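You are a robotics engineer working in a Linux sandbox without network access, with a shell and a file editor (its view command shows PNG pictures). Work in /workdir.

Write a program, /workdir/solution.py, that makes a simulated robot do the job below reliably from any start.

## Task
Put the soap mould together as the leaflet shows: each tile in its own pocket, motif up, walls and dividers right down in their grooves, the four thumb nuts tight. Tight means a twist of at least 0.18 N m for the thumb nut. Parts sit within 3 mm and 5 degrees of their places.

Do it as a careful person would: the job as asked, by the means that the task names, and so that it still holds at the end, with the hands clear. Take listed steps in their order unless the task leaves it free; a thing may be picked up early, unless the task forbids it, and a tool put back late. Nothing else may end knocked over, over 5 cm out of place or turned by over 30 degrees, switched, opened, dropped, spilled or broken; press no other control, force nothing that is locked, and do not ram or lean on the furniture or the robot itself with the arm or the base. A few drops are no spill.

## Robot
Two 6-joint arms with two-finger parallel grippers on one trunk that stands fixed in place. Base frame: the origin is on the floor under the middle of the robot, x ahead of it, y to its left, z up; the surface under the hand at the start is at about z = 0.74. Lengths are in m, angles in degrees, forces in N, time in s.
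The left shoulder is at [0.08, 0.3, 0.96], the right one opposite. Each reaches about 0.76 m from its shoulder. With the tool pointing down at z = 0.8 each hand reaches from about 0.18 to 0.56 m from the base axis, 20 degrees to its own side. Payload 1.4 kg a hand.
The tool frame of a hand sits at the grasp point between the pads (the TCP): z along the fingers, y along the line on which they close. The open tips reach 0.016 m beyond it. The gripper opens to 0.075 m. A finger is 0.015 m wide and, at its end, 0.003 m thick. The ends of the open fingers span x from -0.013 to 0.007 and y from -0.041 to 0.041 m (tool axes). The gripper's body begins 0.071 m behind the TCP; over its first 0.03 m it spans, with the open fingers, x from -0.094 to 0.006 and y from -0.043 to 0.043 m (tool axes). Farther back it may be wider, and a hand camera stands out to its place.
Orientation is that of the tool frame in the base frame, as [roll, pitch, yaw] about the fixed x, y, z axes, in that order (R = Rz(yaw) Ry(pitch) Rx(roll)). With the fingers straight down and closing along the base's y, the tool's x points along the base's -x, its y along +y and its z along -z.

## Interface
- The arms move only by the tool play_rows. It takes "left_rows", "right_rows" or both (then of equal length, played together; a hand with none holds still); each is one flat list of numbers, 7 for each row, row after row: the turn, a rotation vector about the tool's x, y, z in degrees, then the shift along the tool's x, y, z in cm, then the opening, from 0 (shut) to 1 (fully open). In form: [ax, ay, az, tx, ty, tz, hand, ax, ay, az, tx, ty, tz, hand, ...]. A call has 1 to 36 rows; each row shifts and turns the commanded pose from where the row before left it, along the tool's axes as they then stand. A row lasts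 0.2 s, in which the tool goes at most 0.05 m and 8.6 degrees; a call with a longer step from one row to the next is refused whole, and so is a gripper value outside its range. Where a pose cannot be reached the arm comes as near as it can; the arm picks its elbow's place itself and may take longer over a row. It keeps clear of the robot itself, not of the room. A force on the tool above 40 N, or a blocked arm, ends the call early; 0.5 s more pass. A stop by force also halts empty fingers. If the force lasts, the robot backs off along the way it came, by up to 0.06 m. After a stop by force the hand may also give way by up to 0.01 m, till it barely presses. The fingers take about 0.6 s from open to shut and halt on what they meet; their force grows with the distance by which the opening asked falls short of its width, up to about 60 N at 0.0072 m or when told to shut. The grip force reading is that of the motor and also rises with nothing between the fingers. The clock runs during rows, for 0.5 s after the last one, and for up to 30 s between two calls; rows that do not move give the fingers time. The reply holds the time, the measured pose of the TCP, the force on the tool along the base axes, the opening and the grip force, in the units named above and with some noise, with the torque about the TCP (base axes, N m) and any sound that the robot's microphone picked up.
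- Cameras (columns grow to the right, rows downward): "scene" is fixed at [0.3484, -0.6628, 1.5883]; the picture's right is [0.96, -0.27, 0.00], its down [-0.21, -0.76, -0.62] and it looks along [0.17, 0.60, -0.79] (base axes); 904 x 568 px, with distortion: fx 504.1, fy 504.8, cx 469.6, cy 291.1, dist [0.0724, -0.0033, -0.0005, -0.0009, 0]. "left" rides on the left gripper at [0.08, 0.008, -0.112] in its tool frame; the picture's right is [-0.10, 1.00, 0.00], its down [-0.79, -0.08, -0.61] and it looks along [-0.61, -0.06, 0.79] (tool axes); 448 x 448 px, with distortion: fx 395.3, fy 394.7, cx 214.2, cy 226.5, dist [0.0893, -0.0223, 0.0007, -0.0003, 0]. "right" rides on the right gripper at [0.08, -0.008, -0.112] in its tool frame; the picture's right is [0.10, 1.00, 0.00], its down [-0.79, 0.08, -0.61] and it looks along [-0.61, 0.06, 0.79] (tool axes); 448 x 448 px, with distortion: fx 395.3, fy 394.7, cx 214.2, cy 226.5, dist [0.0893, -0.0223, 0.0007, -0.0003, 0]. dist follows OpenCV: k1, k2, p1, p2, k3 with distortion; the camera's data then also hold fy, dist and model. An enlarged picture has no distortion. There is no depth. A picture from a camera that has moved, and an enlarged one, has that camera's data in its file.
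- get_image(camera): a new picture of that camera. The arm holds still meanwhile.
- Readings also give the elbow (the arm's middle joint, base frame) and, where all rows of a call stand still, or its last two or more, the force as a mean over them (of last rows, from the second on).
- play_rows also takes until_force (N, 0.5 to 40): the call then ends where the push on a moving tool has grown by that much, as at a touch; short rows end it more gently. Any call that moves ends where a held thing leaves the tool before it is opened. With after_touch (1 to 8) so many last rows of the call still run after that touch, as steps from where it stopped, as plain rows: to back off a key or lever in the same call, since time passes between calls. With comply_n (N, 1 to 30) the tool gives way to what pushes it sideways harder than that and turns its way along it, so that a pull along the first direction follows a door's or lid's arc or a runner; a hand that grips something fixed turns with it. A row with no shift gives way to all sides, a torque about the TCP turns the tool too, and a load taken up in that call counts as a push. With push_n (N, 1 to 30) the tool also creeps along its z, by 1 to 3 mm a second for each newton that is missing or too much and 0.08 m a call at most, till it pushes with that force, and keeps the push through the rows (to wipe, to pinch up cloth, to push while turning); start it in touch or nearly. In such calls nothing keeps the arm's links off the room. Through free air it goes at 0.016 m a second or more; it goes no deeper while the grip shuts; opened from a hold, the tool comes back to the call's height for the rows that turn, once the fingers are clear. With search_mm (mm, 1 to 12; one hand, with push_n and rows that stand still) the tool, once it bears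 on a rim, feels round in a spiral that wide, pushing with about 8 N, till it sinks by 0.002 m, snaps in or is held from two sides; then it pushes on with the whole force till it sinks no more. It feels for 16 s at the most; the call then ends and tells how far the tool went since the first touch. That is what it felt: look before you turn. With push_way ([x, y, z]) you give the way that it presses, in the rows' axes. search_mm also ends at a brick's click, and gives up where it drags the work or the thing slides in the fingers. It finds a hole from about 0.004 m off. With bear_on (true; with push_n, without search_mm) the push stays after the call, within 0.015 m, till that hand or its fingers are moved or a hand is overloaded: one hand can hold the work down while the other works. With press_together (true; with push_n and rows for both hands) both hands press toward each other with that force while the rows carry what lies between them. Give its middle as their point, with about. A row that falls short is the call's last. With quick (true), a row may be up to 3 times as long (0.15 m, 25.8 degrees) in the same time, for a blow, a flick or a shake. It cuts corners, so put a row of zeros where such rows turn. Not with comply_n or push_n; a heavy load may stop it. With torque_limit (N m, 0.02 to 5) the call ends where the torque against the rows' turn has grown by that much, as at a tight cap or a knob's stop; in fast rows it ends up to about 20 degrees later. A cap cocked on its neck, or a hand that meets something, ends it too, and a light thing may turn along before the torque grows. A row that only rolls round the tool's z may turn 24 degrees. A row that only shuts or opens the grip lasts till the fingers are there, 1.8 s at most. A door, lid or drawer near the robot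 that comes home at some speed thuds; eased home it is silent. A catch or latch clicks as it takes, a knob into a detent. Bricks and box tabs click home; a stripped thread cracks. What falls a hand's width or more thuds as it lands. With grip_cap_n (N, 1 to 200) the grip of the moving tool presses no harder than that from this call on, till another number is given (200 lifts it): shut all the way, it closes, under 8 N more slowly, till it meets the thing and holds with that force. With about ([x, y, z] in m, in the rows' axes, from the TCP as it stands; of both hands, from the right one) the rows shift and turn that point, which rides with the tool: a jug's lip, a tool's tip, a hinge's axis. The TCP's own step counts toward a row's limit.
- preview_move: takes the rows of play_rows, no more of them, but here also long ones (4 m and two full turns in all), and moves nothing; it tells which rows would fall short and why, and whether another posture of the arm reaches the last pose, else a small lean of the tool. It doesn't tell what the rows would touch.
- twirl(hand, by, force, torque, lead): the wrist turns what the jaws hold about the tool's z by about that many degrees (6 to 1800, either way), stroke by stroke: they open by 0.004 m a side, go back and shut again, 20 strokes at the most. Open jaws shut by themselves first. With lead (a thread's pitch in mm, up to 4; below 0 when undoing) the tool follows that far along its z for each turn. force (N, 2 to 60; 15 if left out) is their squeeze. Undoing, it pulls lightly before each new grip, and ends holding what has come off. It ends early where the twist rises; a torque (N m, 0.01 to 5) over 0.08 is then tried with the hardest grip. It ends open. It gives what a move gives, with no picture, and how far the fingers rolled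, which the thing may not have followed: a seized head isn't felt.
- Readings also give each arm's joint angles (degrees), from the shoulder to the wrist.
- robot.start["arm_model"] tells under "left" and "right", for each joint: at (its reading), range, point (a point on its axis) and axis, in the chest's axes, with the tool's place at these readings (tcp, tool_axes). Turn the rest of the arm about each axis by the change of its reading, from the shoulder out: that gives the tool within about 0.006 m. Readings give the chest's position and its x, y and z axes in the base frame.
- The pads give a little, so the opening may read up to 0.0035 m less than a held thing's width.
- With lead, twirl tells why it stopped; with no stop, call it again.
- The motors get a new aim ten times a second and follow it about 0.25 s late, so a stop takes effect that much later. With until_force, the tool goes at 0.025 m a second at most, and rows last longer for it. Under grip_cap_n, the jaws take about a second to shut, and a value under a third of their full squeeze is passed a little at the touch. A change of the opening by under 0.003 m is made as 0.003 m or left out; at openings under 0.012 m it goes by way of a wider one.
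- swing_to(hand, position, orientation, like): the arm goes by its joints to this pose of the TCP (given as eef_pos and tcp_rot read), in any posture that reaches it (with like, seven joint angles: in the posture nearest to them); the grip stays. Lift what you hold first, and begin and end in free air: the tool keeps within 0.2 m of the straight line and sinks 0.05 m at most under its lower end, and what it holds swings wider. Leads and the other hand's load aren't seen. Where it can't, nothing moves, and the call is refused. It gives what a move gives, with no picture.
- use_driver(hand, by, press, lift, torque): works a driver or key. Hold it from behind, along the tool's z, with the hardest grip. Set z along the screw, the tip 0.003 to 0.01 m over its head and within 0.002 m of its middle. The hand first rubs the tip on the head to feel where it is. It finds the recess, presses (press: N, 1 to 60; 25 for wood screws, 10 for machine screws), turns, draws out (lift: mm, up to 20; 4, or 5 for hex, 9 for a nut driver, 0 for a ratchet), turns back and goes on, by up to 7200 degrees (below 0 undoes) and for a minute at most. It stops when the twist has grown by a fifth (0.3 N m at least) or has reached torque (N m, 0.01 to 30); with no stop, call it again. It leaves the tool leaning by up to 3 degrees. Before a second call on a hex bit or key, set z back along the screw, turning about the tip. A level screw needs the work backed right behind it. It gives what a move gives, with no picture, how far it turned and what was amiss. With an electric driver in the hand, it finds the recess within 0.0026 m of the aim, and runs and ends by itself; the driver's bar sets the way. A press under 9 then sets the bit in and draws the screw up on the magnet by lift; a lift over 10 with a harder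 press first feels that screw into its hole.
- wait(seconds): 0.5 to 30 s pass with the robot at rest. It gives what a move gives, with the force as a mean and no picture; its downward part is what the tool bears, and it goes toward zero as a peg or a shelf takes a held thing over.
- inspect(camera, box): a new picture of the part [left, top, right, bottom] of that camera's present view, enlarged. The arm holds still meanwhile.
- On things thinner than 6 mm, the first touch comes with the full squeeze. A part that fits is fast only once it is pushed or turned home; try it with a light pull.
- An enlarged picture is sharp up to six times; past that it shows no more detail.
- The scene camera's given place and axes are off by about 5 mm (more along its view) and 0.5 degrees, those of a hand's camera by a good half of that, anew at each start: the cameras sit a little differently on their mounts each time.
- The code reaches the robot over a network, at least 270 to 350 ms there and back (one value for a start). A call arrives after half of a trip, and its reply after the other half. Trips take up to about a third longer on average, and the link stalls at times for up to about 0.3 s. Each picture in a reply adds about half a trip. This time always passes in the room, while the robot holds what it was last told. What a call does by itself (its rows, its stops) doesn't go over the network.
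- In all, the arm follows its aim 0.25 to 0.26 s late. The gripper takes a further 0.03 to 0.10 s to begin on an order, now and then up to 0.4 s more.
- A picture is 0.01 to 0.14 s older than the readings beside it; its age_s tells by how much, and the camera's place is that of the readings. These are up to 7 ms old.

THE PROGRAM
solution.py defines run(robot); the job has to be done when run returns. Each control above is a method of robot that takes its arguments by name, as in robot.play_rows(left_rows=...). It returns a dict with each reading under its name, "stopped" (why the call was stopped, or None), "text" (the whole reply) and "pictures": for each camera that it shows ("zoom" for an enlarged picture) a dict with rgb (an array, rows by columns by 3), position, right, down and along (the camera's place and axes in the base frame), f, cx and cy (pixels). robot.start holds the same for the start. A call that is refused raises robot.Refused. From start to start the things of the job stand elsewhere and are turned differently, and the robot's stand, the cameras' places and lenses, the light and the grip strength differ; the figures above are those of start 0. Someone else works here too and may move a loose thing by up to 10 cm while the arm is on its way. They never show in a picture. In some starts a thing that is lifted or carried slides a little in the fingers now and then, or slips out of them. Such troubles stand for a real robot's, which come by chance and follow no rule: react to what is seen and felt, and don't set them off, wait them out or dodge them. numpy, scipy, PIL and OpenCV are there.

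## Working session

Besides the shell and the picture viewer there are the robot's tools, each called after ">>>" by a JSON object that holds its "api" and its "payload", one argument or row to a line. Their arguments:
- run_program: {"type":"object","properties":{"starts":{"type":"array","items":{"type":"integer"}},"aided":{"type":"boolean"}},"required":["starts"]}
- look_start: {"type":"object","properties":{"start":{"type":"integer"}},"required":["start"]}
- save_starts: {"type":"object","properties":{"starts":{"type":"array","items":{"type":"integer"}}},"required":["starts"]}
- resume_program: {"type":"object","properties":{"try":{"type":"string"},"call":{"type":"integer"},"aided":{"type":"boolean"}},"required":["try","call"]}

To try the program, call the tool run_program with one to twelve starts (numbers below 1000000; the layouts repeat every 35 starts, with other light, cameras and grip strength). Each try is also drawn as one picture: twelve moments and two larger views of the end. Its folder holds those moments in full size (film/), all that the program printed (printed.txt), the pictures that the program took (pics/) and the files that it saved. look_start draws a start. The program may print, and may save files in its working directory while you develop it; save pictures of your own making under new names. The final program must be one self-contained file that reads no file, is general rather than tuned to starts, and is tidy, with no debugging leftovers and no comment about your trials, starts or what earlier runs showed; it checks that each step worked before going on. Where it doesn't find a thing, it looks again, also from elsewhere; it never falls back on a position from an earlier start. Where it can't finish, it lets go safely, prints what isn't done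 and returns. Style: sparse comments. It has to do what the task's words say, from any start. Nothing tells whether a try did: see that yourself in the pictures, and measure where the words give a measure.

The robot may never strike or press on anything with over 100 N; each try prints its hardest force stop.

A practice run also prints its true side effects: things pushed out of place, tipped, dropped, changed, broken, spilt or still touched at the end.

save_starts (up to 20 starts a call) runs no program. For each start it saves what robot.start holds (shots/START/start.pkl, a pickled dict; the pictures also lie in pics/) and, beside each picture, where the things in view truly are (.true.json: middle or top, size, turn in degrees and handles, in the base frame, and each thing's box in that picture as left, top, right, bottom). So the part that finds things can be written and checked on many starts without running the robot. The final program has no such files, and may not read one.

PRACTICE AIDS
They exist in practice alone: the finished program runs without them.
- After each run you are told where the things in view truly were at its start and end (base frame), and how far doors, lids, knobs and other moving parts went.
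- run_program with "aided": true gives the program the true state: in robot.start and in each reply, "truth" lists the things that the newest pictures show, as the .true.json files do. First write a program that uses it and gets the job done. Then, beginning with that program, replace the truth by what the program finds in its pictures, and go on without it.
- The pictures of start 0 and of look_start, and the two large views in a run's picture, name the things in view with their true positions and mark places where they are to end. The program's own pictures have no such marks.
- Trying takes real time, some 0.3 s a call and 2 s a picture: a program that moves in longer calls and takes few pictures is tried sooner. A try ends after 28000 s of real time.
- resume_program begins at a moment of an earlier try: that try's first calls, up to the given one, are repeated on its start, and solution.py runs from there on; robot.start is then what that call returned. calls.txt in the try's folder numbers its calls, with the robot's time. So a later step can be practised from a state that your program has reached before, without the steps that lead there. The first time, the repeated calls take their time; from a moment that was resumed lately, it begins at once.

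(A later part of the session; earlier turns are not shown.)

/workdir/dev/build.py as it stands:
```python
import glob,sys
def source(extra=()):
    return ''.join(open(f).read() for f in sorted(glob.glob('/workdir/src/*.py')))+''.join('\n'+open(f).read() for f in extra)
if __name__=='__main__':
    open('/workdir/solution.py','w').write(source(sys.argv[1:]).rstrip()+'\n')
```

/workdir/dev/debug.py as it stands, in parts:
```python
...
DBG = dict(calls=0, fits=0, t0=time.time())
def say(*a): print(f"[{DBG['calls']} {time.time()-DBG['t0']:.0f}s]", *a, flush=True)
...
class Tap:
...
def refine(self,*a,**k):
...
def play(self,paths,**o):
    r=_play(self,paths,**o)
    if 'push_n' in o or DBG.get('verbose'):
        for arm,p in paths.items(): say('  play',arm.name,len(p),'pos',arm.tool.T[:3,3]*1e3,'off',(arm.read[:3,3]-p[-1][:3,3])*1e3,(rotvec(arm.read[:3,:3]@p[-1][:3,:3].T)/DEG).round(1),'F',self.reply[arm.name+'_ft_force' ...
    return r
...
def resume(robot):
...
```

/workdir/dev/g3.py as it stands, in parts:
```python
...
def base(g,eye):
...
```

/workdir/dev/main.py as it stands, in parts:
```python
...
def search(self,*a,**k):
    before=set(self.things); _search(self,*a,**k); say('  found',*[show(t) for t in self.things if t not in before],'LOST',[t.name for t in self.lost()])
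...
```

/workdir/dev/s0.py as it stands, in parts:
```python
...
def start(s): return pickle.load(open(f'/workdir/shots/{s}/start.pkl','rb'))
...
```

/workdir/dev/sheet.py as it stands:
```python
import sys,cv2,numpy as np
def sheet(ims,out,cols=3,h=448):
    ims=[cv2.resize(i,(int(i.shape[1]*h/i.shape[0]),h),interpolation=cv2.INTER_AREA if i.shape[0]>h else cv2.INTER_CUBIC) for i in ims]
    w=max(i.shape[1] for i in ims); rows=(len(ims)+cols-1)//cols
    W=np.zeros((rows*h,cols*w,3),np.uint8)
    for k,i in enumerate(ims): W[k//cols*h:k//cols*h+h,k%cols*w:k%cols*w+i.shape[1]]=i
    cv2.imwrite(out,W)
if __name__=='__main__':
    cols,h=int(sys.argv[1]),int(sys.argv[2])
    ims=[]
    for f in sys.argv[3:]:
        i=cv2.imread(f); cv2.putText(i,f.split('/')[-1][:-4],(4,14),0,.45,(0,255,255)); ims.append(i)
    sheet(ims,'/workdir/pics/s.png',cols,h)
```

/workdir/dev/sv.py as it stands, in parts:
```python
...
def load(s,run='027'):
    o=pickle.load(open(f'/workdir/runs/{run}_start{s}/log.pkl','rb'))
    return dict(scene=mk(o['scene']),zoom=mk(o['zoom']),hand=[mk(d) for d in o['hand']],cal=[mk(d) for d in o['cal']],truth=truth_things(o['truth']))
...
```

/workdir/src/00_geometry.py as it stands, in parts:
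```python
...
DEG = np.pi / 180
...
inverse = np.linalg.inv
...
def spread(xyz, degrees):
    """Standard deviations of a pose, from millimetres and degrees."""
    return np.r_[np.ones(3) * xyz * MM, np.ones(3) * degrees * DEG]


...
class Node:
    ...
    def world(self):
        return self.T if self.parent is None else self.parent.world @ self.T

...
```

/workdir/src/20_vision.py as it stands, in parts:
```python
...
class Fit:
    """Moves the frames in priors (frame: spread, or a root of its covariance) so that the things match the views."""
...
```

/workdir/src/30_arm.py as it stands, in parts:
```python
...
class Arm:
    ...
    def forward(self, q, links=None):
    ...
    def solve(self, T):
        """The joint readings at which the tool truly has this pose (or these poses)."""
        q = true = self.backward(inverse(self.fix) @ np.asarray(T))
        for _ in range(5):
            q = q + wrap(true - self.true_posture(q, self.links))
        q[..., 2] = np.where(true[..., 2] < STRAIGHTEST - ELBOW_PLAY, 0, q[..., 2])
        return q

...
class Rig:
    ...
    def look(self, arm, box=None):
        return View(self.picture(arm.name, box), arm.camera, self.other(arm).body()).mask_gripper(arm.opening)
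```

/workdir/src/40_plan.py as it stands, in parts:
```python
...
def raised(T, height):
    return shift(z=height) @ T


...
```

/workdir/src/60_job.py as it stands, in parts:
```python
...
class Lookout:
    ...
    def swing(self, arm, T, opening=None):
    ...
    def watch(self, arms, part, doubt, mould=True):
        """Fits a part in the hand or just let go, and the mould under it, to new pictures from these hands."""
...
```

```bash
cd /workdir && grep -v "^ *$" runs/028_start24/printed.txt | cut -c1-210 | awk '!/fit calibrate/' | head -90
```

```text
[0 0s] > recover
[4 2s] > spot_base
[13 14s] !! in spot_base the base is nowhere to be seen
Trouble: the base is nowhere to be seen
[13 14s] > recover
[17 17s] > spot_base
[25 28s] !! in spot_base the base is nowhere to be seen
Trouble: the base is nowhere to be seen
[25 28s] > recover
[29 31s] > spot_base
[37 42s] !! in spot_base the base is nowhere to be seen
Trouble: the base is nowhere to be seen
[37 42s] > recover
[41 44s] > spot_base
[49 56s] !! in spot_base the base is nowhere to be seen
Trouble: the base is nowhere to be seen
[49 56s] > recover
[53 59s] > spot_base
[61 70s] !! in spot_base the base is nowhere to be seen
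Trouble: the base is nowhere to be seen
[61 70s] > recover
[65 73s] > spot_base
[73 86s] !! in spot_base the base is nowhere to be seen
Trouble: the base is nowhere to be seen
[73 86s] > recover
[77 88s] > spot_base
[85 100s] !! in spot_base the base is nowhere to be seen
Trouble: the base is nowhere to be seen
[85 100s] > recover
[89 103s] > spot_base
[97 114s] !! in spot_base the base is nowhere to be seen
Trouble: the base is nowhere to be seen
[97 114s] > recover
[101 116s] > spot_base
[109 127s] !! in spot_base the base is nowhere to be seen
Trouble: the base is nowhere to be seen
[109 127s] > recover
[113 129s] > spot_base
[121 140s] !! in spot_base the base is nowhere to be seen
Trouble: the base is nowhere to be seen
[121 140s] > recover
[125 142s] > spot_base
[133 152s] !! in spot_base the base is nowhere to be seen
Trouble: the base is nowhere to be seen
[133 152s] > recover
[137 155s] > spot_base
[145 166s] !! in spot_base the base is nowhere to be seen
Trouble: the base is nowhere to be seen
[145 166s] > recover
[149 169s] > spot_base
[157 180s] !! in spot_base the base is nowhere to be seen
Trouble: the base is nowhere to be seen
[157 180s] > recover
[161 182s] > spot_base
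[169 193s] !! in spot_base the base is nowhere to be seen
Trouble: the base is nowhere to be seen
[169 193s] > recover
[173 195s] > spot_base
[181 206s] !! in spot_base the base is nowhere to be seen
Trouble: the base is nowhere to be seen
[181 206s] > recover
[185 208s] > spot_base
[193 218s] !! in spot_base the base is nowhere to be seen
Trouble: the base is nowhere to be seen
[193 218s] > recover
[197 221s] > spot_base
[205 232s] !! in spot_base the base is nowhere to be seen
Trouble: the base is nowhere to be seen
[205 232s] > recover
[209 234s] > spot_base
[217 245s] !! in spot_base the base is nowhere to be seen
Trouble: the base is nowhere to be seen
[217 245s] > recover
[221 248s] > spot_base
[229 259s] !! in spot_base the base is nowhere to be seen
Trouble: the base is nowhere to be seen
[229 259s] > recover
[233 262s] > spot_base
[241 273s] !! in spot_base the base is nowhere to be seen
Trouble: the base is nowhere to be seen
[241 273s] > recover
[245 276s] > spot_base
[253 287s] !! in spot_base the base is nowhere to be seen
Trouble: the base is nowhere to be seen
[253 287s] > recover
[257 290s] > spot_base
[265 302s] !! in spot_base the base is nowhere to be seen
Trouble: the base is nowhere to be seen
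Not done: yellow is not in its place; orange is not in its place; pink is not in its place; teal is not in its place; purple is not in its place; blue is not in its place; long wall is not in its place; long wa
[265 302s] END 0 done; MB 270 cpu 38
```

```bash
cd /workdir && grep -v "^ *$" runs/028_start0/printed.txt | cut -c1-190 | awk '!/ fit /' | head -120
```

```text
[0 0s] > recover
[4 2s] > spot_base
[7 7s] > calibrate left
[21 30s] > calibrate right
[35 55s] > search
[60 106s]   found rack(0.603,0.326,0.740,-95) long divider(0.563,0.330,0.746,-95) cross divider(0.603,0.326,0.746,-95) cross divider(0.643,0.323,0.746,-95) yellow(0.352,-0.405,0.740,-154) or
[60 106s] > arrange
[60 106s] > pick left nut(0.322,0.129,0.740,-0) cost 0.0 lean 0 tilt 5 at -0 open 42
[69 120s] > put_down left (0.478,0.210,0.740,-44)
[75 129s] > pick left nut(0.326,0.057,0.740,-0) cost 0.0 lean 0 tilt 5 at 0 open 42
[85 139s] > put_down left (0.547,0.201,0.740,-138)
[91 152s] > pick right nut(0.323,-0.045,0.740,-0) cost 0.0 lean 0 tilt 5 at 0 open 42
[99 163s] > put_down right (0.509,-0.227,0.740,145)
[105 176s] > drag_base (0.426,0.019,0.740,-89)
[116 191s] > pick right yellow(0.352,-0.405,0.740,-154) cost 1.9 lean 0 tilt 15 at 3 open 68
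[127 201s] > place right slot yellow (0.000,0.038,0.015,-90)
[133 210s]    misfit [-0.4  2.9  7.6 -0.   2.7 -0.3] xy 3.1 z 5.9..9.2
[137 214s]    misfit [ 3.4 -0.5  3.7  0.4 -2.1  0.2] xy 3.5 z 2.3..5.1
[141 217s]    misfit [-2.3  1.5  8.9 -0.1 -0.7 -0.1] xy 2.3 z 8.4..9.3
[143 219s]    misfit [ 0.   0.4  1.8 -0.2  0.9 -0.2] xy 0.6 z 1.2..2.5
[145 222s]    misfit [-1.2 -0.6  1.5  0.1  0.6 -0.2] xy 1.2 z 1.1..1.9
[148 224s]    misfit [-1.1 -0.3 -0.6 -0.   0.1 -0. ] xy 1.2 z -0.7..-0.6
[148 224s] > pick right orange(0.472,-0.376,0.740,98) cost 1.6 lean 0 tilt 5 at 1 open 68
[155 231s] > place right slot orange (0.000,-0.038,0.015,-90)
[161 240s]    misfit [ 2.4  2.   5.6 -0.2 -0.4  0.2] xy 2.5 z 5.3..5.9
[164 242s]    misfit [-1.1  0.4  9.  -0.1 -0.1 -0. ] xy 1.1 z 8.9..9.2
[168 246s]    misfit [-1.2 -0.3  8.  -0.4  0.  -0. ] xy 1.2 z 7.8..8.1
[170 248s]    misfit [-0.  -0.9  4.6  0.   0.6  0.3] xy 1.1 z 4.2..4.9
[172 254s]    misfit [-0.7 -0.2  0.9  0.4  0.  -0. ] xy 0.7 z 0.7..1.0
[174 256s]    misfit [-0.4 -0.  -0.3 -0.   0.4 -0.1] xy 0.5 z -0.5..-0.0
[177 260s]    misfit [-0.5 -0.5 -1.  -0.2  0.4 -0.2] xy 0.6 z -1.3..-0.7
[177 260s] > pick right pink(0.431,-0.264,0.740,180) cost 2.7 lean 0 tilt 20 at 13 open 68
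[185 266s] > place right slot pink (-0.057,0.038,0.015,-90)
[191 276s]    misfit [ 2.1  4.1  5.9  0.2  1.6 -0.5] xy 4.4 z 4.8..7.0
[195 279s]    misfit [-1.1 -2.1  8.5  0.4 -2.   0.3] xy 2.3 z 7.1..9.9
[199 283s]    misfit [ 1.   3.4 10.1  0.3  0.  -0.3] xy 3.6 z 9.9..10.2
[201 286s]    misfit [-2.1 -0.4  1.8  0.2  4.2 -0.2] xy 2.2 z -0.8..4.5
[203 291s]    misfit [-3.5 -0.5  3.2  0.4  3.2 -0. ] xy 3.6 z 1.2..5.3
[205 297s]    misfit [-2.3 -0.9  6.2  0.2  1.1  0.1] xy 2.4 z 5.4..6.9
[207 303s]    misfit [-0.6 -0.6 -0.1  0.1 -0.3 -0. ] xy 0.6 z -0.3..0.1
[209 306s]    misfit [-0.8 -0.7 -0.4 -0.5  0.5 -0. ] xy 0.8 z -0.9..0.1
[212 309s]    misfit [-0.7 -0.4 -0.7 -0.1  0.2  0.1] xy 0.7 z -0.9..-0.6
[212 309s] > pick right teal(0.446,-0.178,0.740,110) cost 2.8 lean 0 tilt 20 at 13 open 68
[221 319s] > place right slot teal (0.057,0.038,0.015,-90)
[225 326s]    misfit [ 0.6 -1.2  8.7  0.  -0.   0.1] xy 1.3 z 8.6..8.7
[229 330s]    misfit [1.2 0.6 5.4 0.2 1.2 0.3] xy 1.4 z 4.6..6.2
[233 334s]    misfit [-0.7  0.4  8.6  0.1 -1.1  0.1] xy 0.8 z 7.9..9.3
[235 337s]    misfit [-0.1  0.6  1.1 -0.5  0.6 -0.2] xy 0.7 z 0.5..1.7
[237 339s]    misfit [-0.   0.6  1.  -0.3  0.5 -0.1] xy 0.7 z 0.6..1.4
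[240 344s]    misfit [ 0.2  0.6 -0.4 -0.  -0.2  0. ] xy 0.6 z -0.5..-0.3
[240 344s] > pick right purple(0.357,-0.161,0.740,171) cost 1.6 lean 0 tilt 5 at 1 open 61
[249 352s] > place right slot purple (-0.057,-0.038,0.015,-90)
[255 361s]    misfit [ 2.7  3.   5.6  0.5  0.  -0.1] xy 3.1 z 5.4..5.9
[259 365s]    misfit [-2.2 -1.7  9.8 -0.2 -0.1 -0.3] xy 2.3 z 9.7..9.9
[263 369s]    misfit [0.5 2.6 7.1 0.2 1.7 0.1] xy 2.7 z 6.0..8.3
[265 372s]    misfit [-2.5 -2.9  5.4  0.1  0.3  0. ] xy 2.9 z 5.1..5.6
[267 378s]    misfit [-1.2 -2.7  5.6 -1.2  1.8  0.2] xy 2.8 z 4.0..7.3
[269 386s]    misfit [-1.  -1.8  6.  -1.   2.8 -0.1] xy 1.9 z 3.9..8.1
[269 386s] !! in place the right arm cannot reach there
Trouble: the right arm cannot reach there
[269 386s] > recover
[270 388s] > put_down right (0.428,-0.214,0.740,-80)
[276 398s] > pick right purple(0.429,-0.216,0.740,-79) cost 1.6 lean 0 tilt 5 at -1 open 68
[285 408s] > place right slot purple (-0.057,-0.038,0.015,90)
[291 417s]    misfit [-0.3 -0.4  7.7  0.2 -1.2  0.3] xy 0.6 z 6.9..8.6
[293 420s]    misfit [ 1.5  2.   5.2  0.1 -1.2  0.3] xy 2.1 z 4.4..6.0
[295 426s]    misfit [ 1.2 -0.5  0.3 -0.1  1.6 -0.2] xy 1.3 z -0.7..1.3
[297 429s]    misfit [ 1.1 -0.6 -0.3  0.5  0.  -0. ] xy 1.2 z -0.5..-0.1
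[300 433s]    misfit [ 1.  -0.8 -0.8 -0.  -0.3  0.1] xy 1.0 z -1.0..-0.6
[300 433s] > pick right blue(0.335,-0.282,0.740,87) cost 1.6 lean 0 tilt 5 at 1 open 68
[308 441s] > place right slot blue (0.057,-0.038,0.015,-90)
[314 451s]    misfit [-0.2  0.2  6.5 -0.1  0.2  0.1] xy 0.3 z 6.3..6.6
[316 453s]    misfit [-1.3 -0.   5.6 -0.1  2.2  0.2] xy 1.4 z 4.2..7.0
[318 459s]    misfit [-0.2 -0.2  1.5 -0.1 -1.5 -0.2] xy 0.3 z 0.6..2.5
[320 462s]    misfit [-0.3 -0.3  0.8 -0.2 -0.2 -0. ] xy 0.3 z 0.6..0.9
[323 466s]    misfit [-0.8  0.9 -1.2 -0.4  0.3  0. ] xy 0.9 z -1.5..-0.8
[323 466s] > pick left long wall(0.350,0.339,0.740,-92) cost 1.7 lean 0 tilt 25 at 20 open 36
[332 477s] > place left slot long wall (0.000,0.084,0.020,180)
[341 505s]    misfit [ 0.6  1.7 73.2 -0.1  0.2 -0.4] xy 2.5 z 72.9..73.6
[346 512s]    misfit [-0.9  0.3 73.7  0.1 -0.1  0.1] xy 0.9 z 73.5..73.9
[351 520s]    misfit [ 0.5  2.3 71.8 -0.1 -0.1  0. ] xy 2.4 z 71.5..72.1
[354 524s]    misfit [-1.5 -2.  70.6 -0.5  0.  -0.2] xy 2.4 z 70.4..70.8
[357 534s]    misfit [ 0.5 -0.6 62.7 -0.1  0.3 -0.4] xy 1.5 z 62.2..63.3
[360 544s]    misfit [-0.1 -0.4  3.3 -0.9  0.7  0.1] xy 0.5 z 1.7..5.0
[361 553s]   play left 16 pos [520.16  37.89 803.93] off [-0.84  0.56 -4.92] [-0.4 -0.1  0.1] F [2.5, -1.5, 8.0] w 17.7
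[363 556s]    misfit [ 0.1 -0.6 -0.  -0.4  0.   0.1] xy 0.8 z -0.2..0.1
[367 561s]    misfit [ 0.3  0.3  0.1 -0.4  0.   0.1] xy 0.6 z -0.0..0.1
[367 561s] > pick left long wall(0.406,0.304,0.740,86) cost 0.0 lean 0 tilt 5 at -1 open 36
[377 576s] > place left slot long wall (0.000,-0.084,0.020,0)
[386 618s]    misfit [ 0.4  0.8 73.5  0.3  0.2 -0. ] xy 0.8 z 73.0..73.9
[391 626s]    misfit [ 1.  -1.  73.7  0.1 -0.1 -0.2] xy 1.5 z 73.4..74.1
[396 634s]    misfit [ 0.9  0.1 74.5  0.2 -0.1 -0.1] xy 0.9 z 74.3..74.6
[399 642s]    misfit [-0.2  1.1 67.7 -0.1  0.2  0.2] xy 1.5 z 67.3..68.1
[402 654s]    misfit [-1.8  0.6  0.5  0.3  0.6  0.3] xy 1.9 z -0.8..1.8
[406 659s]    misfit [-0.7 -1.3  1.7  0.   0.4  0.4] xy 2.1 z 0.8..2.6
[406 659s] stop
[406 659s] END 8 done; MB 249 cpu 58
                                                                                                                                                                                              
```

```bash
cd /workdir && grep -v "^ *$" runs/028_start0/printed.txt | cut -c1-230 | awk '/^\[1[1-4][0-9] /||/^\[2[4-6][0-9] /' | head -60; ls runs/028_start24/pics | head; python dev/sheet.py 2 400 $(ls runs/028_start24/pics/*.png | sed -n '3,6p')
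```

```text
[116 191s]  fit sight 0.88/521 base 0.88/367 [ 1.  11.3  0.   0.   0.  -0. ]|teal 0.82/62 [0.6 0.5 0.  0.  0.  0.2]|purple 0.89/63 [ 0.2 -0.7  0.   0.   0.   0.9] [ 0.8 -0.1 -0.4  0.2  0.1 -0. ]
[116 191s] > pick right yellow(0.352,-0.405,0.740,-154) cost 1.9 lean 0 tilt 15 at 3 open 68
[119 196s]  fit sight 0.86/220 yellow 0.91/119 [-2.3  0.1  0.   0.   0.   0.3]|orange 0.80/53 [0.3 0.1 0.  0.  0.  0.3]|blue 0.78/47 [-0.6 -0.2  0.   0.   0.   0.4] [-0.   0.1 -0.8 -0.   0.3  0.1]
[121 197s]  fit sight 0.85/219 yellow 0.91/119 [ 0.1  0.1  0.   0.   0.  -0.1]|orange 0.79/53 [-0.3  0.2  0.   0.   0.  -0. ]|blue 0.80/46 [-0.2  0.   0.   0.   0.  -0.1] [-0.1  0.1  0.3 -0.   0.  -0. ]
[127 201s] > place right slot yellow (0.000,0.038,0.015,-90)
[129 207s]  fit watch 0.86/592 yellow 0.87/131 [-0.4  0.  -0.6 -0.2 -1.  -0. ]|base 0.85/461 [ 3.5 -0.6  0.   0.   0.  -0.3] [-0.1  0.9  0.3  0.1  0.3 -0. ]
[133 210s]  fit watch 0.81/609 yellow 0.76/127 [ 0.4  0.   0.7  0.   2.6 -0.1]|base 0.83/482 [-2.3  0.3  0.   0.   0.   0.2] [ 0.4 -0.6  1.3  0.1  0.1 -0. ]
[133 210s]    misfit [-0.4  2.9  7.6 -0.   2.7 -0.3] xy 3.1 z 5.9..9.2
[137 214s]  fit watch 0.85/526 yellow 0.87/108 [ 0.8  0.  -0.4 -0.  -1.6 -0. ]|base 0.84/417 [ 1.8  0.   0.   0.   0.  -0.2] [ 0.2  0.5  0.6  0.1  0.  -0. ]
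[137 214s]    misfit [ 3.4 -0.5  3.7  0.4 -2.1  0.2] xy 3.5 z 2.3..5.1
[141 217s]  fit watch 0.84/587 yellow 0.87/130 [-1.2  0.  -0.2 -0.  -1.1  0.1]|base 0.83/456 [-1.7 -0.5  0.   0.   0.   0.3] [-0.2 -0.4 -0.3 -0.1 -0.   0. ]
[141 217s]    misfit [-2.3  1.5  8.9 -0.1 -0.7 -0.1] xy 2.3 z 8.4..9.3
[143 219s]  fit watch 0.85/565 yellow 0.88/106 [ 1.2 -0.   0.1 -0.   1.  -0. ]|base 0.85/459 [-0.7  0.2  0.   0.   0.   0.1] [ 0.  -0.2 -0.   0.  -0.  -0. ]
[143 219s]    misfit [ 0.   0.4  1.8 -0.2  0.9 -0.2] xy 0.6 z 1.2..2.5
[145 222s]  fit watch 0.87/564 yellow 0.90/107 [-0.1 -0.  -0.1 -0.   0.1 -0. ]|base 0.86/456 [ 0.9 -0.5  0.   0.   0.  -0. ] [-0.4  0.2 -1.  -0.1 -0.1  0. ]
[145 222s]    misfit [-1.2 -0.6  1.5  0.1  0.6 -0.2] xy 1.2 z 1.1..1.9
[148 224s]  fit watch 0.88/634 base 0.86/500 [ 0.3 -0.2  0.   0.   0.  -0.1] [ 0.1  0.1  0.4  0.   0.2 -0. ]
[148 224s]    misfit [-1.1 -0.3 -0.6 -0.   0.1 -0. ] xy 1.2 z -0.7..-0.6
[148 224s] > pick right orange(0.472,-0.376,0.740,98) cost 1.6 lean 0 tilt 5 at 1 open 68
[240 344s]  fit watch 0.84/546 base 0.92/276 [ 0.6  0.7  0.   0.   0.  -0.1] [ 0.8  0.2  1.6  0.1  0.2 -0. ]
[240 344s]    misfit [ 0.2  0.6 -0.4 -0.  -0.2  0. ] xy 0.6 z -0.5..-0.3
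[240 344s] > pick right purple(0.357,-0.161,0.740,171) cost 1.6 lean 0 tilt 5 at 1 open 61
[242 346s]  fit sight 0.85/250 base 0.87/97 [-1.2  0.9  0.   0.   0.  -0.1]|purple 0.85/123 [ 0.  -1.6  0.   0.   0.   0.1]|blue 0.80/27 [-1.3 -0.9  0.   0.   0.   0.2] [ 0.4 -0.2 -0.4  0.1  0.2  0. ]
[244 348s]  fit sight 0.85/240 base 0.86/93 [-0.6 -1.1  0.   0.   0.   0.2]|purple 0.84/124 [ 0.6 -0.2  0.   0.   0.   0.2]|blue 0.88/22 [-0.1 -0.1  0.   0.   0.   0.6] [-0.7 -0.2 -0.8  0.  -0.   0.1]
[249 352s] > place right slot purple (-0.057,-0.038,0.015,-90)
[251 357s]  fit watch 0.83/544 purple 0.87/128 [-0.9  0.2 -1.4 -0.1  0.6 -0.1]|base 0.89/243 [ 5.8 -2.3  0.   0.   0.  -0.3] [-0.6  1.4  0.2  0.4  0.1 -0.1]
[255 361s]  fit watch 0.83/574 purple 0.82/129 [ 0.   0.   0.2 -0.   0.3 -0. ]|base 0.84/245 [-1.6  1.3  0.   0.   0.  -0. ] [ 0.4 -0.4  0.8  0.2  0.1  0. ]
[255 361s]    misfit [ 2.7  3.   5.6  0.5  0.  -0.1] xy 3.1 z 5.4..5.9
[259 365s]  fit watch 0.84/508 purple 0.89/129 [-0.  -0.  -0.2 -0.  -0.1 -0. ]|base 0.84/211 [ 0.9 -0.9  0.   0.   0.   0.1] [-0.3  0.2 -0.9 -0.  -0.  -0. ]
[259 365s]    misfit [-2.2 -1.7  9.8 -0.2 -0.1 -0.3] xy 2.3 z 9.7..9.9
[263 369s]  fit watch 0.83/534 purple 0.91/127 [-0.5  0.   1.  -0.1  1.9 -0. ]|base 0.80/235 [-1.4  0.2  0.   0.   0.   0. ] [ 0.1 -0.3  0.6  0.   0.1  0. ]
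[263 369s]    misfit [0.5 2.6 7.1 0.2 1.7 0.1] xy 2.7 z 6.0..8.3
[265 372s]  fit watch 0.86/452 purple 0.92/127 [ 0.4 -0.   0.1 -0.1 -0.5  0. ]|base 0.86/174 [ 2.  -0.8  0.   0.   0.  -0.1] [-0.3  0.5 -1.   0.1 -0.2 -0. ]
[265 372s]    misfit [-2.5 -2.9  5.4  0.1  0.3  0. ] xy 2.9 z 5.1..5.6
[267 378s]  fit watch 0.86/454 purple 0.88/130 [ 0.3 -0.1  1.6  0.1  2.1  0. ]|base 0.88/184 [-0.9 -0.2  0.   0.   0.   0.1] [-0.1 -0.2 -0.4 -0.2  0.1  0. ]
[267 378s]    misfit [-1.2 -2.7  5.6 -1.2  1.8  0.2] xy 2.8 z 4.0..7.3
[269 386s]  fit watch 0.84/442 purple 0.82/131 [-0.6  0.1  0.6  0.1  3.5  0. ]|base 0.87/190 [ 0.3 -1.4  0.   0.   0.   0.1] [-0.3  0.1 -0.8 -0.2 -0.  -0. ]
[269 386s]    misfit [-1.  -1.8  6.  -1.   2.8 -0.1] xy 1.9 z 3.9..8.1
[269 386s] !! in place the right arm cannot reach there
[269 386s] > recover
000_left.json
000_left.png
000_right.json
000_right.png
000_scene.json
000_scene.png
002_left.json
002_left.png
004_right.json
004_right.png
```

View /workdir/pics/s.png

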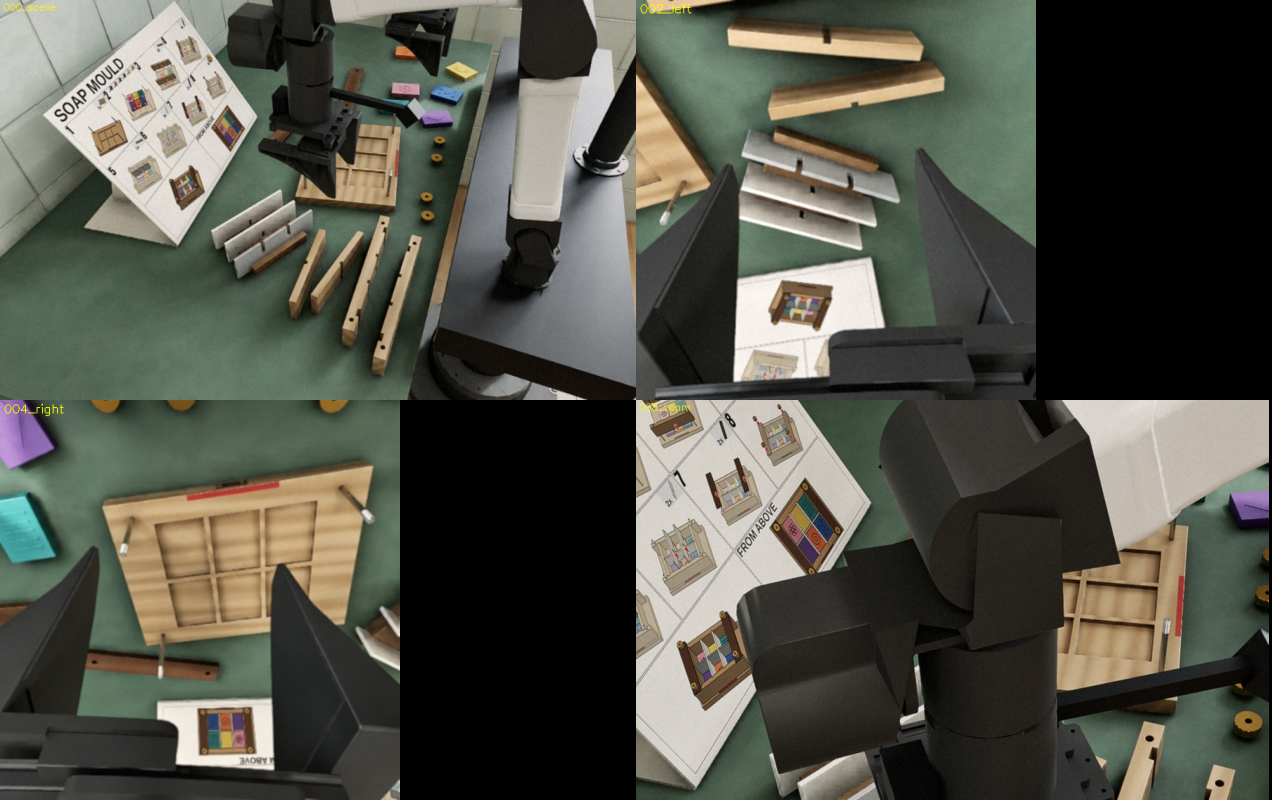

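```bash
cd /workdir && python - <<'E'
import pickle,numpy as np
np.set_printoptions(precision=2,suppress=True)
for n in range(35):
    s=pickle.load(open(f'shots/{n}/start.pkl','rb')); print(n,np.array(s['pictures']['scene']['position']),end='; ')
E
cat > dev/o.py <<'E'
DBG['until']=lambda job: sum(s.done for s in job.slots)>=1
DBG['verbose']=1
E
python dev/build.py dev/debug.py dev/main.py dev/o.py; ls runs/028_start0/ck | tr '\n' ' '; cat dev/k1.py dev/k2.py | head -40
```

```text
0 [ 0.35 -0.66  1.59]; 1 [0.15 0.39 1.7 ]; 2 [ 0.22 -0.66  1.58]; 3 [ 0.29 -0.6   1.74]; 4 [0.14 0.74 1.51]; 5 [-0.04 -0.82  1.44]; 6 [-0.13 -0.88  1.44]; 7 [0.05 0.17 2.23]; 8 [ 0.09 -0.8   1.65]; 9 [ 0.08 -0.8   1.58]; 10 [0.14 0.18 1.91]; 11 [0.42 0.83 1.52]; 12 [0.07 0.67 1.44]; 13 [0.24 0.67 1.7 ]; 14 [-0.02  0.67  2.01]; 15 [0.35 0.8  1.4 ]; 16 [ 0.06 -0.8   1.6 ]; 17 [0.37 0.66 1.64]; 18 [ 0.03 -0.63  2.03]; 19 [0.02 0.83 1.22]; 20 [-0.11  1.36  1.76]; 21 [0.33 0.82 1.49]; 22 [-0.42  0.86  2.19]; 23 [-0.28  0.63  1.87]; 24 [0.19 0.8  1.43]; 25 [0.2  0.57 1.68]; 26 [0.34 0.83 1.46]; 27 [ 0.28 -0.08  1.89]; 28 [0.05 1.13 1.61]; 29 [0.28 0.65 1.64]; 30 [0.09 0.77 1.42]; 31 [-0.52  0.75  2.06]; 32 [0.04 1.13 1.69]; 33 [-0.46  1.04  2.02]; 34 [0.11 0.73 1.51]; 116.pkl 127.pkl 148.pkl 155.pkl 177.pkl 185.pkl 212.pkl 221.pkl 240.pkl 249.pkl 270.pkl 276.pkl 285.pkl 300.pkl 308.pkl 323.pkl 332.pkl 367.pkl 377.pkl 406.pkl 60.pkl exec(open('/workdir/dev/lib0.py').read())
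np.set_printoptions(precision=2,suppress=True,linewidth=170)
import sys
for s in (0,11):
    L=pickle.load(open(f'/workdir/runs/011_start{s}/log.pkl','rb'))
    prev=None
    for i,l in enumerate(L):
        qc=np.degrees(ik('right',l['cmd'])); qg=np.degrees(ik('right',l['got']))
        if s==0 and (i<5 or i%2==0 or l['tag']!='ramp') or s==11 and i>50:
            print(i,l['tag'],'dcmd',qc-prev if prev is not None else '', 'err',qg-qc,'mm',(l['got'][:3,3]-l['cmd'][:3,3])*1000)
        prev=qc
from core import *
L=pickle.load(open('/workdir/runs/020_start7/moves.pkl','rb'))
q0,g,c,q1,q2=[np.array(x)/DEG for x in zip(*L)]
print('creep after hold',abs(q2-q1)[::5].max(0))
print('err rms',(q1-g).std(0))
W=np.full((600,1500,3),255,np.uint8)
for j in range(6):
    ox,oy=j%3*500+250,j//3*300+150
    cv2.line(W,(ox-240,oy),(ox+240,oy),(200,200,200)); cv2.line(W,(ox,oy-140),(ox,oy+140),(200,200,200))
    for h,col in ((slice(0,45),(0,0,255)),(slice(45,90),(255,0,0))):
        lag=(c-q1)[h,j]; lag=lag-np.median(lag); mv=(q1-q0)[h,j]
        for a,b in zip(mv,lag): cv2.circle(W,(int(ox+np.clip(a,-2,2)*120),int(oy-b*200)),3,col,-1)
    cv2.putText(W,f'J{j+1} x: moved +-2deg, y: cmd-got +-0.7deg',(ox-240,oy-130),0,.45,(0,0,0))
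cv2.imwrite('/workdir/pics/s.png',W)
```

>>> {"api": "resume_program", "payload": {
  "try": "028_start0",
  "call": 127
}}

```text
start 0: the program ran to its end; ended at 333 s after 32 calls; force stops 0; side effects: none; picture: runs/029_start0/film.png
truly, at the start (base frame, m): mould base middle [0.473, 0.01, 0.786], turned -91.0 degrees; pink motif tile middle [0.427, -0.271, 0.747], turned -91.0 degrees; yellow motif tile middle [0.348, -0.412, 0.747], turned 116.0 degrees; teal motif tile middle [0.441, -0.185, 0.747], turned 20.0 degrees; purple motif tile middle [0.351, -0.167, 0.747], turned -99.0 degrees; orange motif tile middle [0.467, -0.384, 0.747], turned -172.0 degrees; blue motif tile middle [0.33, -0.288, 0.747], turned -3.0 degrees; long wall middle [0.342, 0.332, 0.765], turned -92.0 degrees; end wall middle [0.45, 0.329, 0.765], turned 86.0 degrees; cross divider middle [0.592, 0.322, 0.771], turned -95.0 degrees; clamp bar middle [0.564, -0.263, 0.745], turned -89.0 degrees; long wall middle [0.399, 0.298, 0.765], turned 87.0 degrees; end wall middle [0.494, 0.348, 0.765], turned -97.0 degrees; cross divider middle [0.632, 0.319, 0.771], turned -95.0 degrees; clamp bar middle [0.672, -0.072, 0.745], turned 79.0 degrees; long divider middle [0.553, 0.325, 0.771], turned -95.0 degrees
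truly, at the end (base frame, m): mould base middle [0.432, 0.011, 0.786], turned -89.0 degrees; pink motif tile middle [0.427, -0.271, 0.747], turned -91.0 degrees; yellow motif tile middle [0.471, 0.011, 0.762], turned 91.0 degrees; teal motif tile middle [0.441, -0.185, 0.747], turned 20.0 degrees; purple motif tile middle [0.351, -0.167, 0.747], turned -99.0 degrees; orange motif tile middle [0.467, -0.384, 0.747], turned -172.0 degrees; blue motif tile middle [0.33, -0.288, 0.747], turned -3.0 degrees; long wall middle [0.342, 0.332, 0.765], turned -92.0 degrees; end wall middle [0.45, 0.329, 0.765], turned 86.0 degrees; cross divider middle [0.592, 0.322, 0.771], turned -95.0 degrees; clamp bar middle [0.564, -0.263, 0.745], turned -89.0 degrees; long wall middle [0.399, 0.298, 0.765], turned 87.0 degrees; end wall middle [0.494, 0.348, 0.765], turned -97.0 degrees; cross divider middle [0.632, 0.319, 0.771], turned -95.0 degrees; clamp bar middle [0.672, -0.072, 0.745], turned 79.0 degrees; long divider middle [0.553, 0.325, 0.771], turned -95.0 degrees
0.   0.2 -0.1] F [2.5, 2.4, 14.7] w 52.8
[158 214s]   play right 3 pos [466.24  14.29 795.25] off [ -5.08  -0.98 -11.97] [-0.3  1.7  0. ] F [4.0, 2.4, -0.6] w 52.8
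[159 215s]  fit watch 0.87/600 base 0.85/472 [-0.2  1.   0.   0.   0.  -0.1] [ 0.7 -0.   2.8  0.1  0.5 -0. ]
[159 215s]    misfit [-0.2  0.3 -0.4 -0.1  0.1  0.4] xy 0.5 z -0.5..-0.3
[159 215s] stop
[159 215s] END 1 done; MB 166 cpu 3
                                                                                                                                                                                                                                                                                                                                                                                                                                                                                                                                                                                                                                                                                                                                                                                                                                                                                                                                                                                                                                                                                                                                                                                                                                                                                                                                                                                                                                                                                                                                                                                                                                                                                                                                                                                                                                                                                                                                                                                                                                                                                                                                                                                    .
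```

```bash
cd /workdir && grep -v "^ *$" runs/029_start0/printed.txt | cut -c1-170 | head -60
```

```text
[127 157s] resumed /workdir/runs/028_start0/ck/127.pkl
[127 157s] > recover
[128 158s]   play right 3 pos [ 350.13 -404.86  828.43] off [0.4  0.51 1.39] [-0.1 -0.   0.1] F [0.2, -0.5, -1.8] w 48.7
[128 158s] > place right slot yellow (0.000,0.038,0.015,-90)
[129 163s]   play right 18 pos [475.38  17.64 801.41] off [ 2.8  -1.55  5.59] [0.6 0.  0.1] F [0.5, 0.5, 0.9] w 48.7
[130 164s]  fit watch 0.85/591 yellow 0.87/130 [-0.4  0.  -0.6 -0.2 -1.  -0. ]|base 0.85/461 [ 2.9 -0.8  0.   0.   0.  -0.2] [-0.   0.7  0.6  0.1  0.3 -0. ]
[131 165s]   play right 1 pos [470.69  14.   784.39] off [-0.36 -2.05 -2.79] [-0.4  0.7 -0.3] F [4.3, 2.2, 3.0] w 48.7
[132 166s]   play right 1 pos [471.02  16.09 785.45] off [-0.36 -0.15 -1.69] [-0.2 -0.2 -0.1] F [4.7, 2.4, -0.3] w 48.7
[133 167s]   play right 1 pos [471.29  15.74 785.34] off [-0.06 -0.55 -1.79] [-0.2 -0.2 -0.2] F [0.1, 0.1, -1.7] w 48.7
[134 168s]  fit watch 0.86/545 yellow 0.89/108 [ 1.2 -0.   0.1 -0.   0.6  0. ]|base 0.86/437 [-2.   0.4  0.   0.   0.   0.2] [ 0.4 -0.5  1.1  0.1  0.  -0. ]
[134 168s]    misfit [ 1.6  3.1  5.1  0.2  0.8 -0.3] xy 3.3 z 4.5..5.7
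[135 169s]   play right 1 pos [475.55  19.68 790.47] off [2.46 1.37 3.63] [ 0.4 -0.7 -0.1] F [-4.3, -3.6, 0.2] w 48.7
[136 170s]   play right 1 pos [472.89  18.85 786.95] off [-0.14  0.67  0.03] [ 0.1  0.2 -0.1] F [-2.3, -2.3, -0.5] w 48.7
[137 171s]   play right 1 pos [471.91  17.49 785.57] off [-1.24 -0.83 -1.47] [-0.1  0.5 -0. ] F [0.3, 1.0, -0.6] w 48.7
[138 171s]  fit watch 0.85/598 yellow 0.89/127 [-1.8  0.1  0.8 -0.   3.5  0. ]|base 0.84/470 [ 1.3 -0.1  0.   0.   0.  -0.1] [-0.1  0.3 -0.4  0.  -0.1 -0. ]
[138 171s]    misfit [-0.6 -0.7  7.7  0.1  3.1  0.1] xy 0.8 z 5.7..9.6
[139 173s]   play right 1 pos [473.53  18.8  787.88] off [0.83 1.75 1.57] [-0.  -0.7 -0.1] F [-4.3, -3.4, 0.1] w 48.7
[140 174s]   play right 1 pos [473.2   16.34 786.43] off [ 0.53 -0.85  0.07] [ 0.2  0.1 -0.3] F [0.7, 1.6, 0.2] w 48.7
[141 174s]   play right 1 pos [472.38  16.99 787.12] off [-0.17  0.05  0.77] [-0.   0.1  0.4] F [-3.1, -3.2, 0.0] w 48.7
[142 175s]  fit watch 0.86/584 yellow 0.89/129 [-0.1 -0.   0.1 -0.   0.3  0. ]|base 0.86/455 [ 1.1 -2.   0.   0.   0.   0.1] [-0.7  0.3 -1.  -0.1  0.   0. ]
[142 175s]    misfit [-2.3 -1.4  9.9 -0.1  0.1  0.4] xy 2.5 z 9.7..10.0
[143 177s]   play right 6 pos [470.37  16.29 781.22] off [-0.34  0.32  1.49] [ 0.1 -0.1  0.3] F [4.0, 2.0, 5.8] w 48.7
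[144 178s]  fit watch 0.85/517 yellow 0.89/109 [ 2.  -0.  -0.6 -0.  -4.2 -0. ]|base 0.84/408 [-0.8  0.3  0.   0.   0.  -0.1] [ 0.1 -0.2 -0.  -0.  -0.  -0. ]
[144 178s]    misfit [ 2.7  0.4  2.3 -0.1 -4.1  0.3] xy 2.9 z -0.3..4.8
[145 183s]   play right 16 pos [471.06  17.34 780.72] off [-0.06  0.85  0.57] [0.3 0.4 0. ] F [-2.8, -2.4, 4.2] w 48.7
[146 184s]  fit watch 0.86/526 yellow 0.86/107 [ 0.6  0.   0.2  0.2 -3.3  0.1]|base 0.86/419 [-0.9  1.3  0.   0.   0.   0.1] [ 0.2 -0.2 -0.4 -0.1 -0.1  0. ]
[146 184s]    misfit [ 2.6  0.3  2.4 -0.2 -3.6  0. ] xy 2.6 z 0.1..4.7
[147 189s]   play right 16 pos [474.3   18.46 780.71] off [2.54 0.85 0.85] [ 0.3 -0.7 -0.8] F [0.8, 1.0, 6.1] w 48.7
[148 190s]  fit watch 0.85/595 yellow 0.90/128 [-1.2 -0.   2.8  0.2  1.   0.2]|base 0.84/467 [-0.6  1.2  0.   0.   0.  -0. ] [ 0.6 -0.1  0.6  0.  -0.  -0. ]
[148 190s]    misfit [-2.5 -0.2  4.2 -0.   1.7 -0.5] xy 2.8 z 3.2..5.3
[149 194s]   play right 17 pos [474.49  17.92 778.98] off [ 2.5  -0.03  1.76] [-0.3 -0.5  0.1] F [-0.7, 0.8, 8.0] w 48.7
[150 196s]  fit watch 0.86/592 yellow 0.93/128 [ 0.1 -0.   0.3 -0.1  1.2 -0.1]|base 0.84/463 [ 0.5 -0.3  0.   0.   0.  -0.1] [-0.4  0.1 -0.9  0.1 -0.2 -0. ]
[150 196s]    misfit [-2.8 -0.4  4.5  0.3  1.8  0.1] xy 2.9 z 3.3..5.7
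[151 201s]   play right 17 pos [473.56  17.39 777.55] off [ 0.98 -0.29  0.52] [-0.1 -0.8  0.1] F [-2.4, -3.1, 6.1] w 48.7
[152 202s]  fit watch 0.88/556 yellow 0.90/101 [-0.8  0.   0.6 -0.   5.4 -0. ]|base 0.88/455 [ 0.7 -0.4  0.   0.   0.  -0. ] [-0.1  0.2 -0.1  0.1 -0.1 -0. ]
[152 202s]    misfit [-2.7 -0.6  2.8  0.2  6.2  0.1] xy 2.9 z -1.0..6.7
[153 207s]   play right 17 pos [471.53  16.25 779.11] off [-1.59 -0.63  2.43] [-0.2  0.4  0.6] F [-3.9, -4.2, 10.9] w 48.7
[154 209s]  fit watch 0.84/574 yellow 0.84/126 [-0.   0.  -2.2 -0.   0.   0. ]|base 0.84/447 [ 0.8 -3.2  0.   0.   0.   0. ] [-1.   0.2 -1.  -0.   0.   0. ]
[154 209s]    misfit [-2.1 -0.3  2.8  0.2 -0.5  0.6] xy 2.4 z 2.4..3.1
[155 210s]   play right 2 pos [471.84  16.69 777.89] off [1.93 0.65 2.41] [ 0.  -0.5  0.3] F [1.5, 1.4, 15.1] w 48.7
[156 211s]  fit watch 0.86/547 yellow 0.90/105 [ 0.8 -0.  -1.3 -0.  -0.3 -0.1]|base 0.85/441 [-0.2  0.4  0.   0.   0.  -0.1] [ 0.  -0.  -0.4 -0.  -0.1 -0. ]
[156 211s]    misfit [-0.8 -0.5 -0.5 -0.   0.3  0.4] xy 0.9 z -0.7..-0.4
[157 213s]   play right 1 pos [471.24  15.43 777.  ] off [-0.6 -1.3 -1.3] [ 0.   0.2 -0.1] F [2.5, 2.4, 14.7] w 52.8
[158 214s]   play right 3 pos [466.24  14.29 795.25] off [ -5.08  -0.98 -11.97] [-0.3  1.7  0. ] F [4.0, 2.4, -0.6] w 52.8
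[159 215s]  fit watch 0.87/600 base 0.85/472 [-0.2  1.   0.   0.   0.  -0.1] [ 0.7 -0.   2.8  0.1  0.5 -0. ]
[159 215s]    misfit [-0.2  0.3 -0.4 -0.1  0.1  0.4] xy 0.5 z -0.5..-0.3
[159 215s] stop
[159 215s] END 1 done; MB 166 cpu 3
                                                                                                                                                                          
```

```bash
cd /workdir && cat > dev/o.py <<'E'
DBG['quiet']=('run','true_pose')
def run(robot):
    robot=Tap(robot); job=resume(robot); rig=job.rig; arm=rig.right; part=arm.held
    where=job.steps[0][0].poses[1]
    job.swing(arm,raised(job.base.world@where@inverse(part.T),.022)); job.watch([arm],part,1)
    q0=arm.q.copy(); R0=arm.read.copy(); T0=arm.tool.T.copy()
    def true_pose():
        fit=Fit([rig.look(arm)],[job.base],{arm.tool:spread(3,.6)},job.things,spacing=3); P=arm.tool.T.copy(); fit.search(count=500).refine(); T=arm.tool.T.copy(); arm.tool.T=P
        return (T[:3,3]-T0[:3,3])*1e3,(T[:3,3]-P[:3,3])*1e3
    def cycle(tag,dq,n,hold=0,pic=True):
        q=arm.q.copy(); back=inverse(arm.forward(q))
        path=[arm.read@back@arm.forward(q+s*dq) for s in [.5,1,1]+list(np.linspace(1,0,n+1)[1:])+[0]*hold]
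        rig.play({arm:path}); a,b=true_pose() if pic else ('','')
        say(tag,'dq',(arm.q-q0)/DEG,'read',(arm.read[:3,3]-R0[:3,3])*1e3,'true',a,'play',b)
    up=arm.solve(raised(arm.tool.T,.012))-arm.solve(arm.tool.T); say('up',up/DEG)
    d=np.array([1,-1,-1,1,1,1])*DEG
    for k in range(3): cycle('up2',up,2)
    for k in range(3): cycle('up6',up,6)
    for k in range(3): cycle('j2',d,2)
    for k in range(3): cycle('j6',d,6)
    e=np.array([-1,-1.5,1,-1,-1,-1])*DEG
    for k in range(3): cycle('k2',e,2)
    for k in range(3): cycle('k6',e,6)
    for k in range(2): cycle('j1',d,1); cycle('k1',e,1)
    for k in range(3):
        rig.play({arm:[arm.read]*5}); say('hold','dq',(arm.q-q0)/DEG)
    print(' '*2100+'.')
E
python dev/build.py dev/debug.py dev/main.py dev/o.py
```

```text
(no output)
```

>>> {"api": "resume_program", "payload": {
  "try": "028_start0",
  "call": 127
}}

```text
start 0: the program ran to its end; ended at 355 s after 49 calls; force stops 0; side effects: sm tile yellow is still touched; picture: runs/030_start0/film.png
truly, at the start (base frame, m): mould base middle [0.473, 0.01, 0.786], turned -91.0 degrees; pink motif tile middle [0.427, -0.271, 0.747], turned -91.0 degrees; yellow motif tile middle [0.348, -0.412, 0.747], turned 116.0 degrees; teal motif tile middle [0.441, -0.185, 0.747], turned 20.0 degrees; purple motif tile middle [0.351, -0.167, 0.747], turned -99.0 degrees; orange motif tile middle [0.467, -0.384, 0.747], turned -172.0 degrees; blue motif tile middle [0.33, -0.288, 0.747], turned -3.0 degrees; long wall middle [0.342, 0.332, 0.765], turned -92.0 degrees; end wall middle [0.45, 0.329, 0.765], turned 86.0 degrees; cross divider middle [0.592, 0.322, 0.771], turned -95.0 degrees; clamp bar middle [0.564, -0.263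, 0.745], turned -89.0 degrees; long wall middle [0.399, 0.298, 0.765], turned 87.0 degrees; end wall middle [0.494, 0.348, 0.765], turned -97.0 degrees; cross divider middle [0.632, 0.319, 0.771], turned -95.0 degrees; clamp bar middle [0.672, -0.072, 0.745], turned 79.0 degrees; long divider middle [0.553, 0.325, 0.771], turned -95.0 degrees
truly, at the end (base frame, m): mould base middle [0.432, 0.011, 0.786], turned -89.0 degrees; pink motif tile middle [0.427, -0.271, 0.747], turned -91.0 degrees; yellow motif tile middle [0.474, 0.011, 0.787], turned 91.0 degrees; teal motif tile middle [0.441, -0.185, 0.747], turned 20.0 degrees; purple motif tile middle [0.351, -0.167, 0.747], turned -99.0 degrees; orange motif tile middle [0.467, -0.384, 0.747], turned -172.0 degrees; blue motif tile middle [0.33, -0.288, 0.747], turned -3.0 degrees; long wall middle [0.342, 0.332, 0.765], turned -92.0 degrees; end wall middle [0.45, 0.329, 0.765], turned 86.0 degrees; cross divider middle [0.592, 0.322, 0.771], turned -95.0 degrees; clamp bar middle [0.564, -0.263, 0.745], turned -89.0 degrees; long wall middle [0.399, 0.298, 0.765], turned 87.0 degrees; end wall middle [0.494, 0.348, 0.765], turned -97.0 degrees; cross divider middle [0.632, 0.319, 0.771], turned -95.0 degrees; clamp bar middle [0.672, -0.072, 0.745], turned 79.0 degrees; long divider middle [0.553, 0.325, 0.771], turned -95.0 degrees
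  0.64]
[171 59s] j1 dq [ 0.  -0.4  0.9 -0.7  0.5  0.2] read [ 0.7 -0.9 -0.4] true [ 1.2  -0.95  0.27] play [ 0.32 -0.22  0.61]
[173 61s] k1 dq [ 0.  -0.8  1.8 -1.3  0.4  0. ] read [-0.4 -1.2 -0.5] true [ 1.4  -3.3  -0.07] play [ 1.4  -2.46  0.34]
[174 62s] hold dq [ 0.1 -0.8  1.8 -1.3  0.4  0. ]
[175 64s] hold dq [ 0.1 -0.8  1.8 -1.3  0.4  0. ]
[176 65s] hold dq [ 0.1 -0.8  1.8 -1.3  0.4  0. ]
                                                                                                                                                                                                                                                                                                                                                                                                                                                                                                                                                                                                                                                                                                                                                                                                                                                                                                                                                                                                                                                                                                                                                                                                                                                                                                                                                                                                                                                                                                                                                                                                                                                                                                                                                                                                                                                                                                                                                                                                                                                                                  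                                                                                                  .
```

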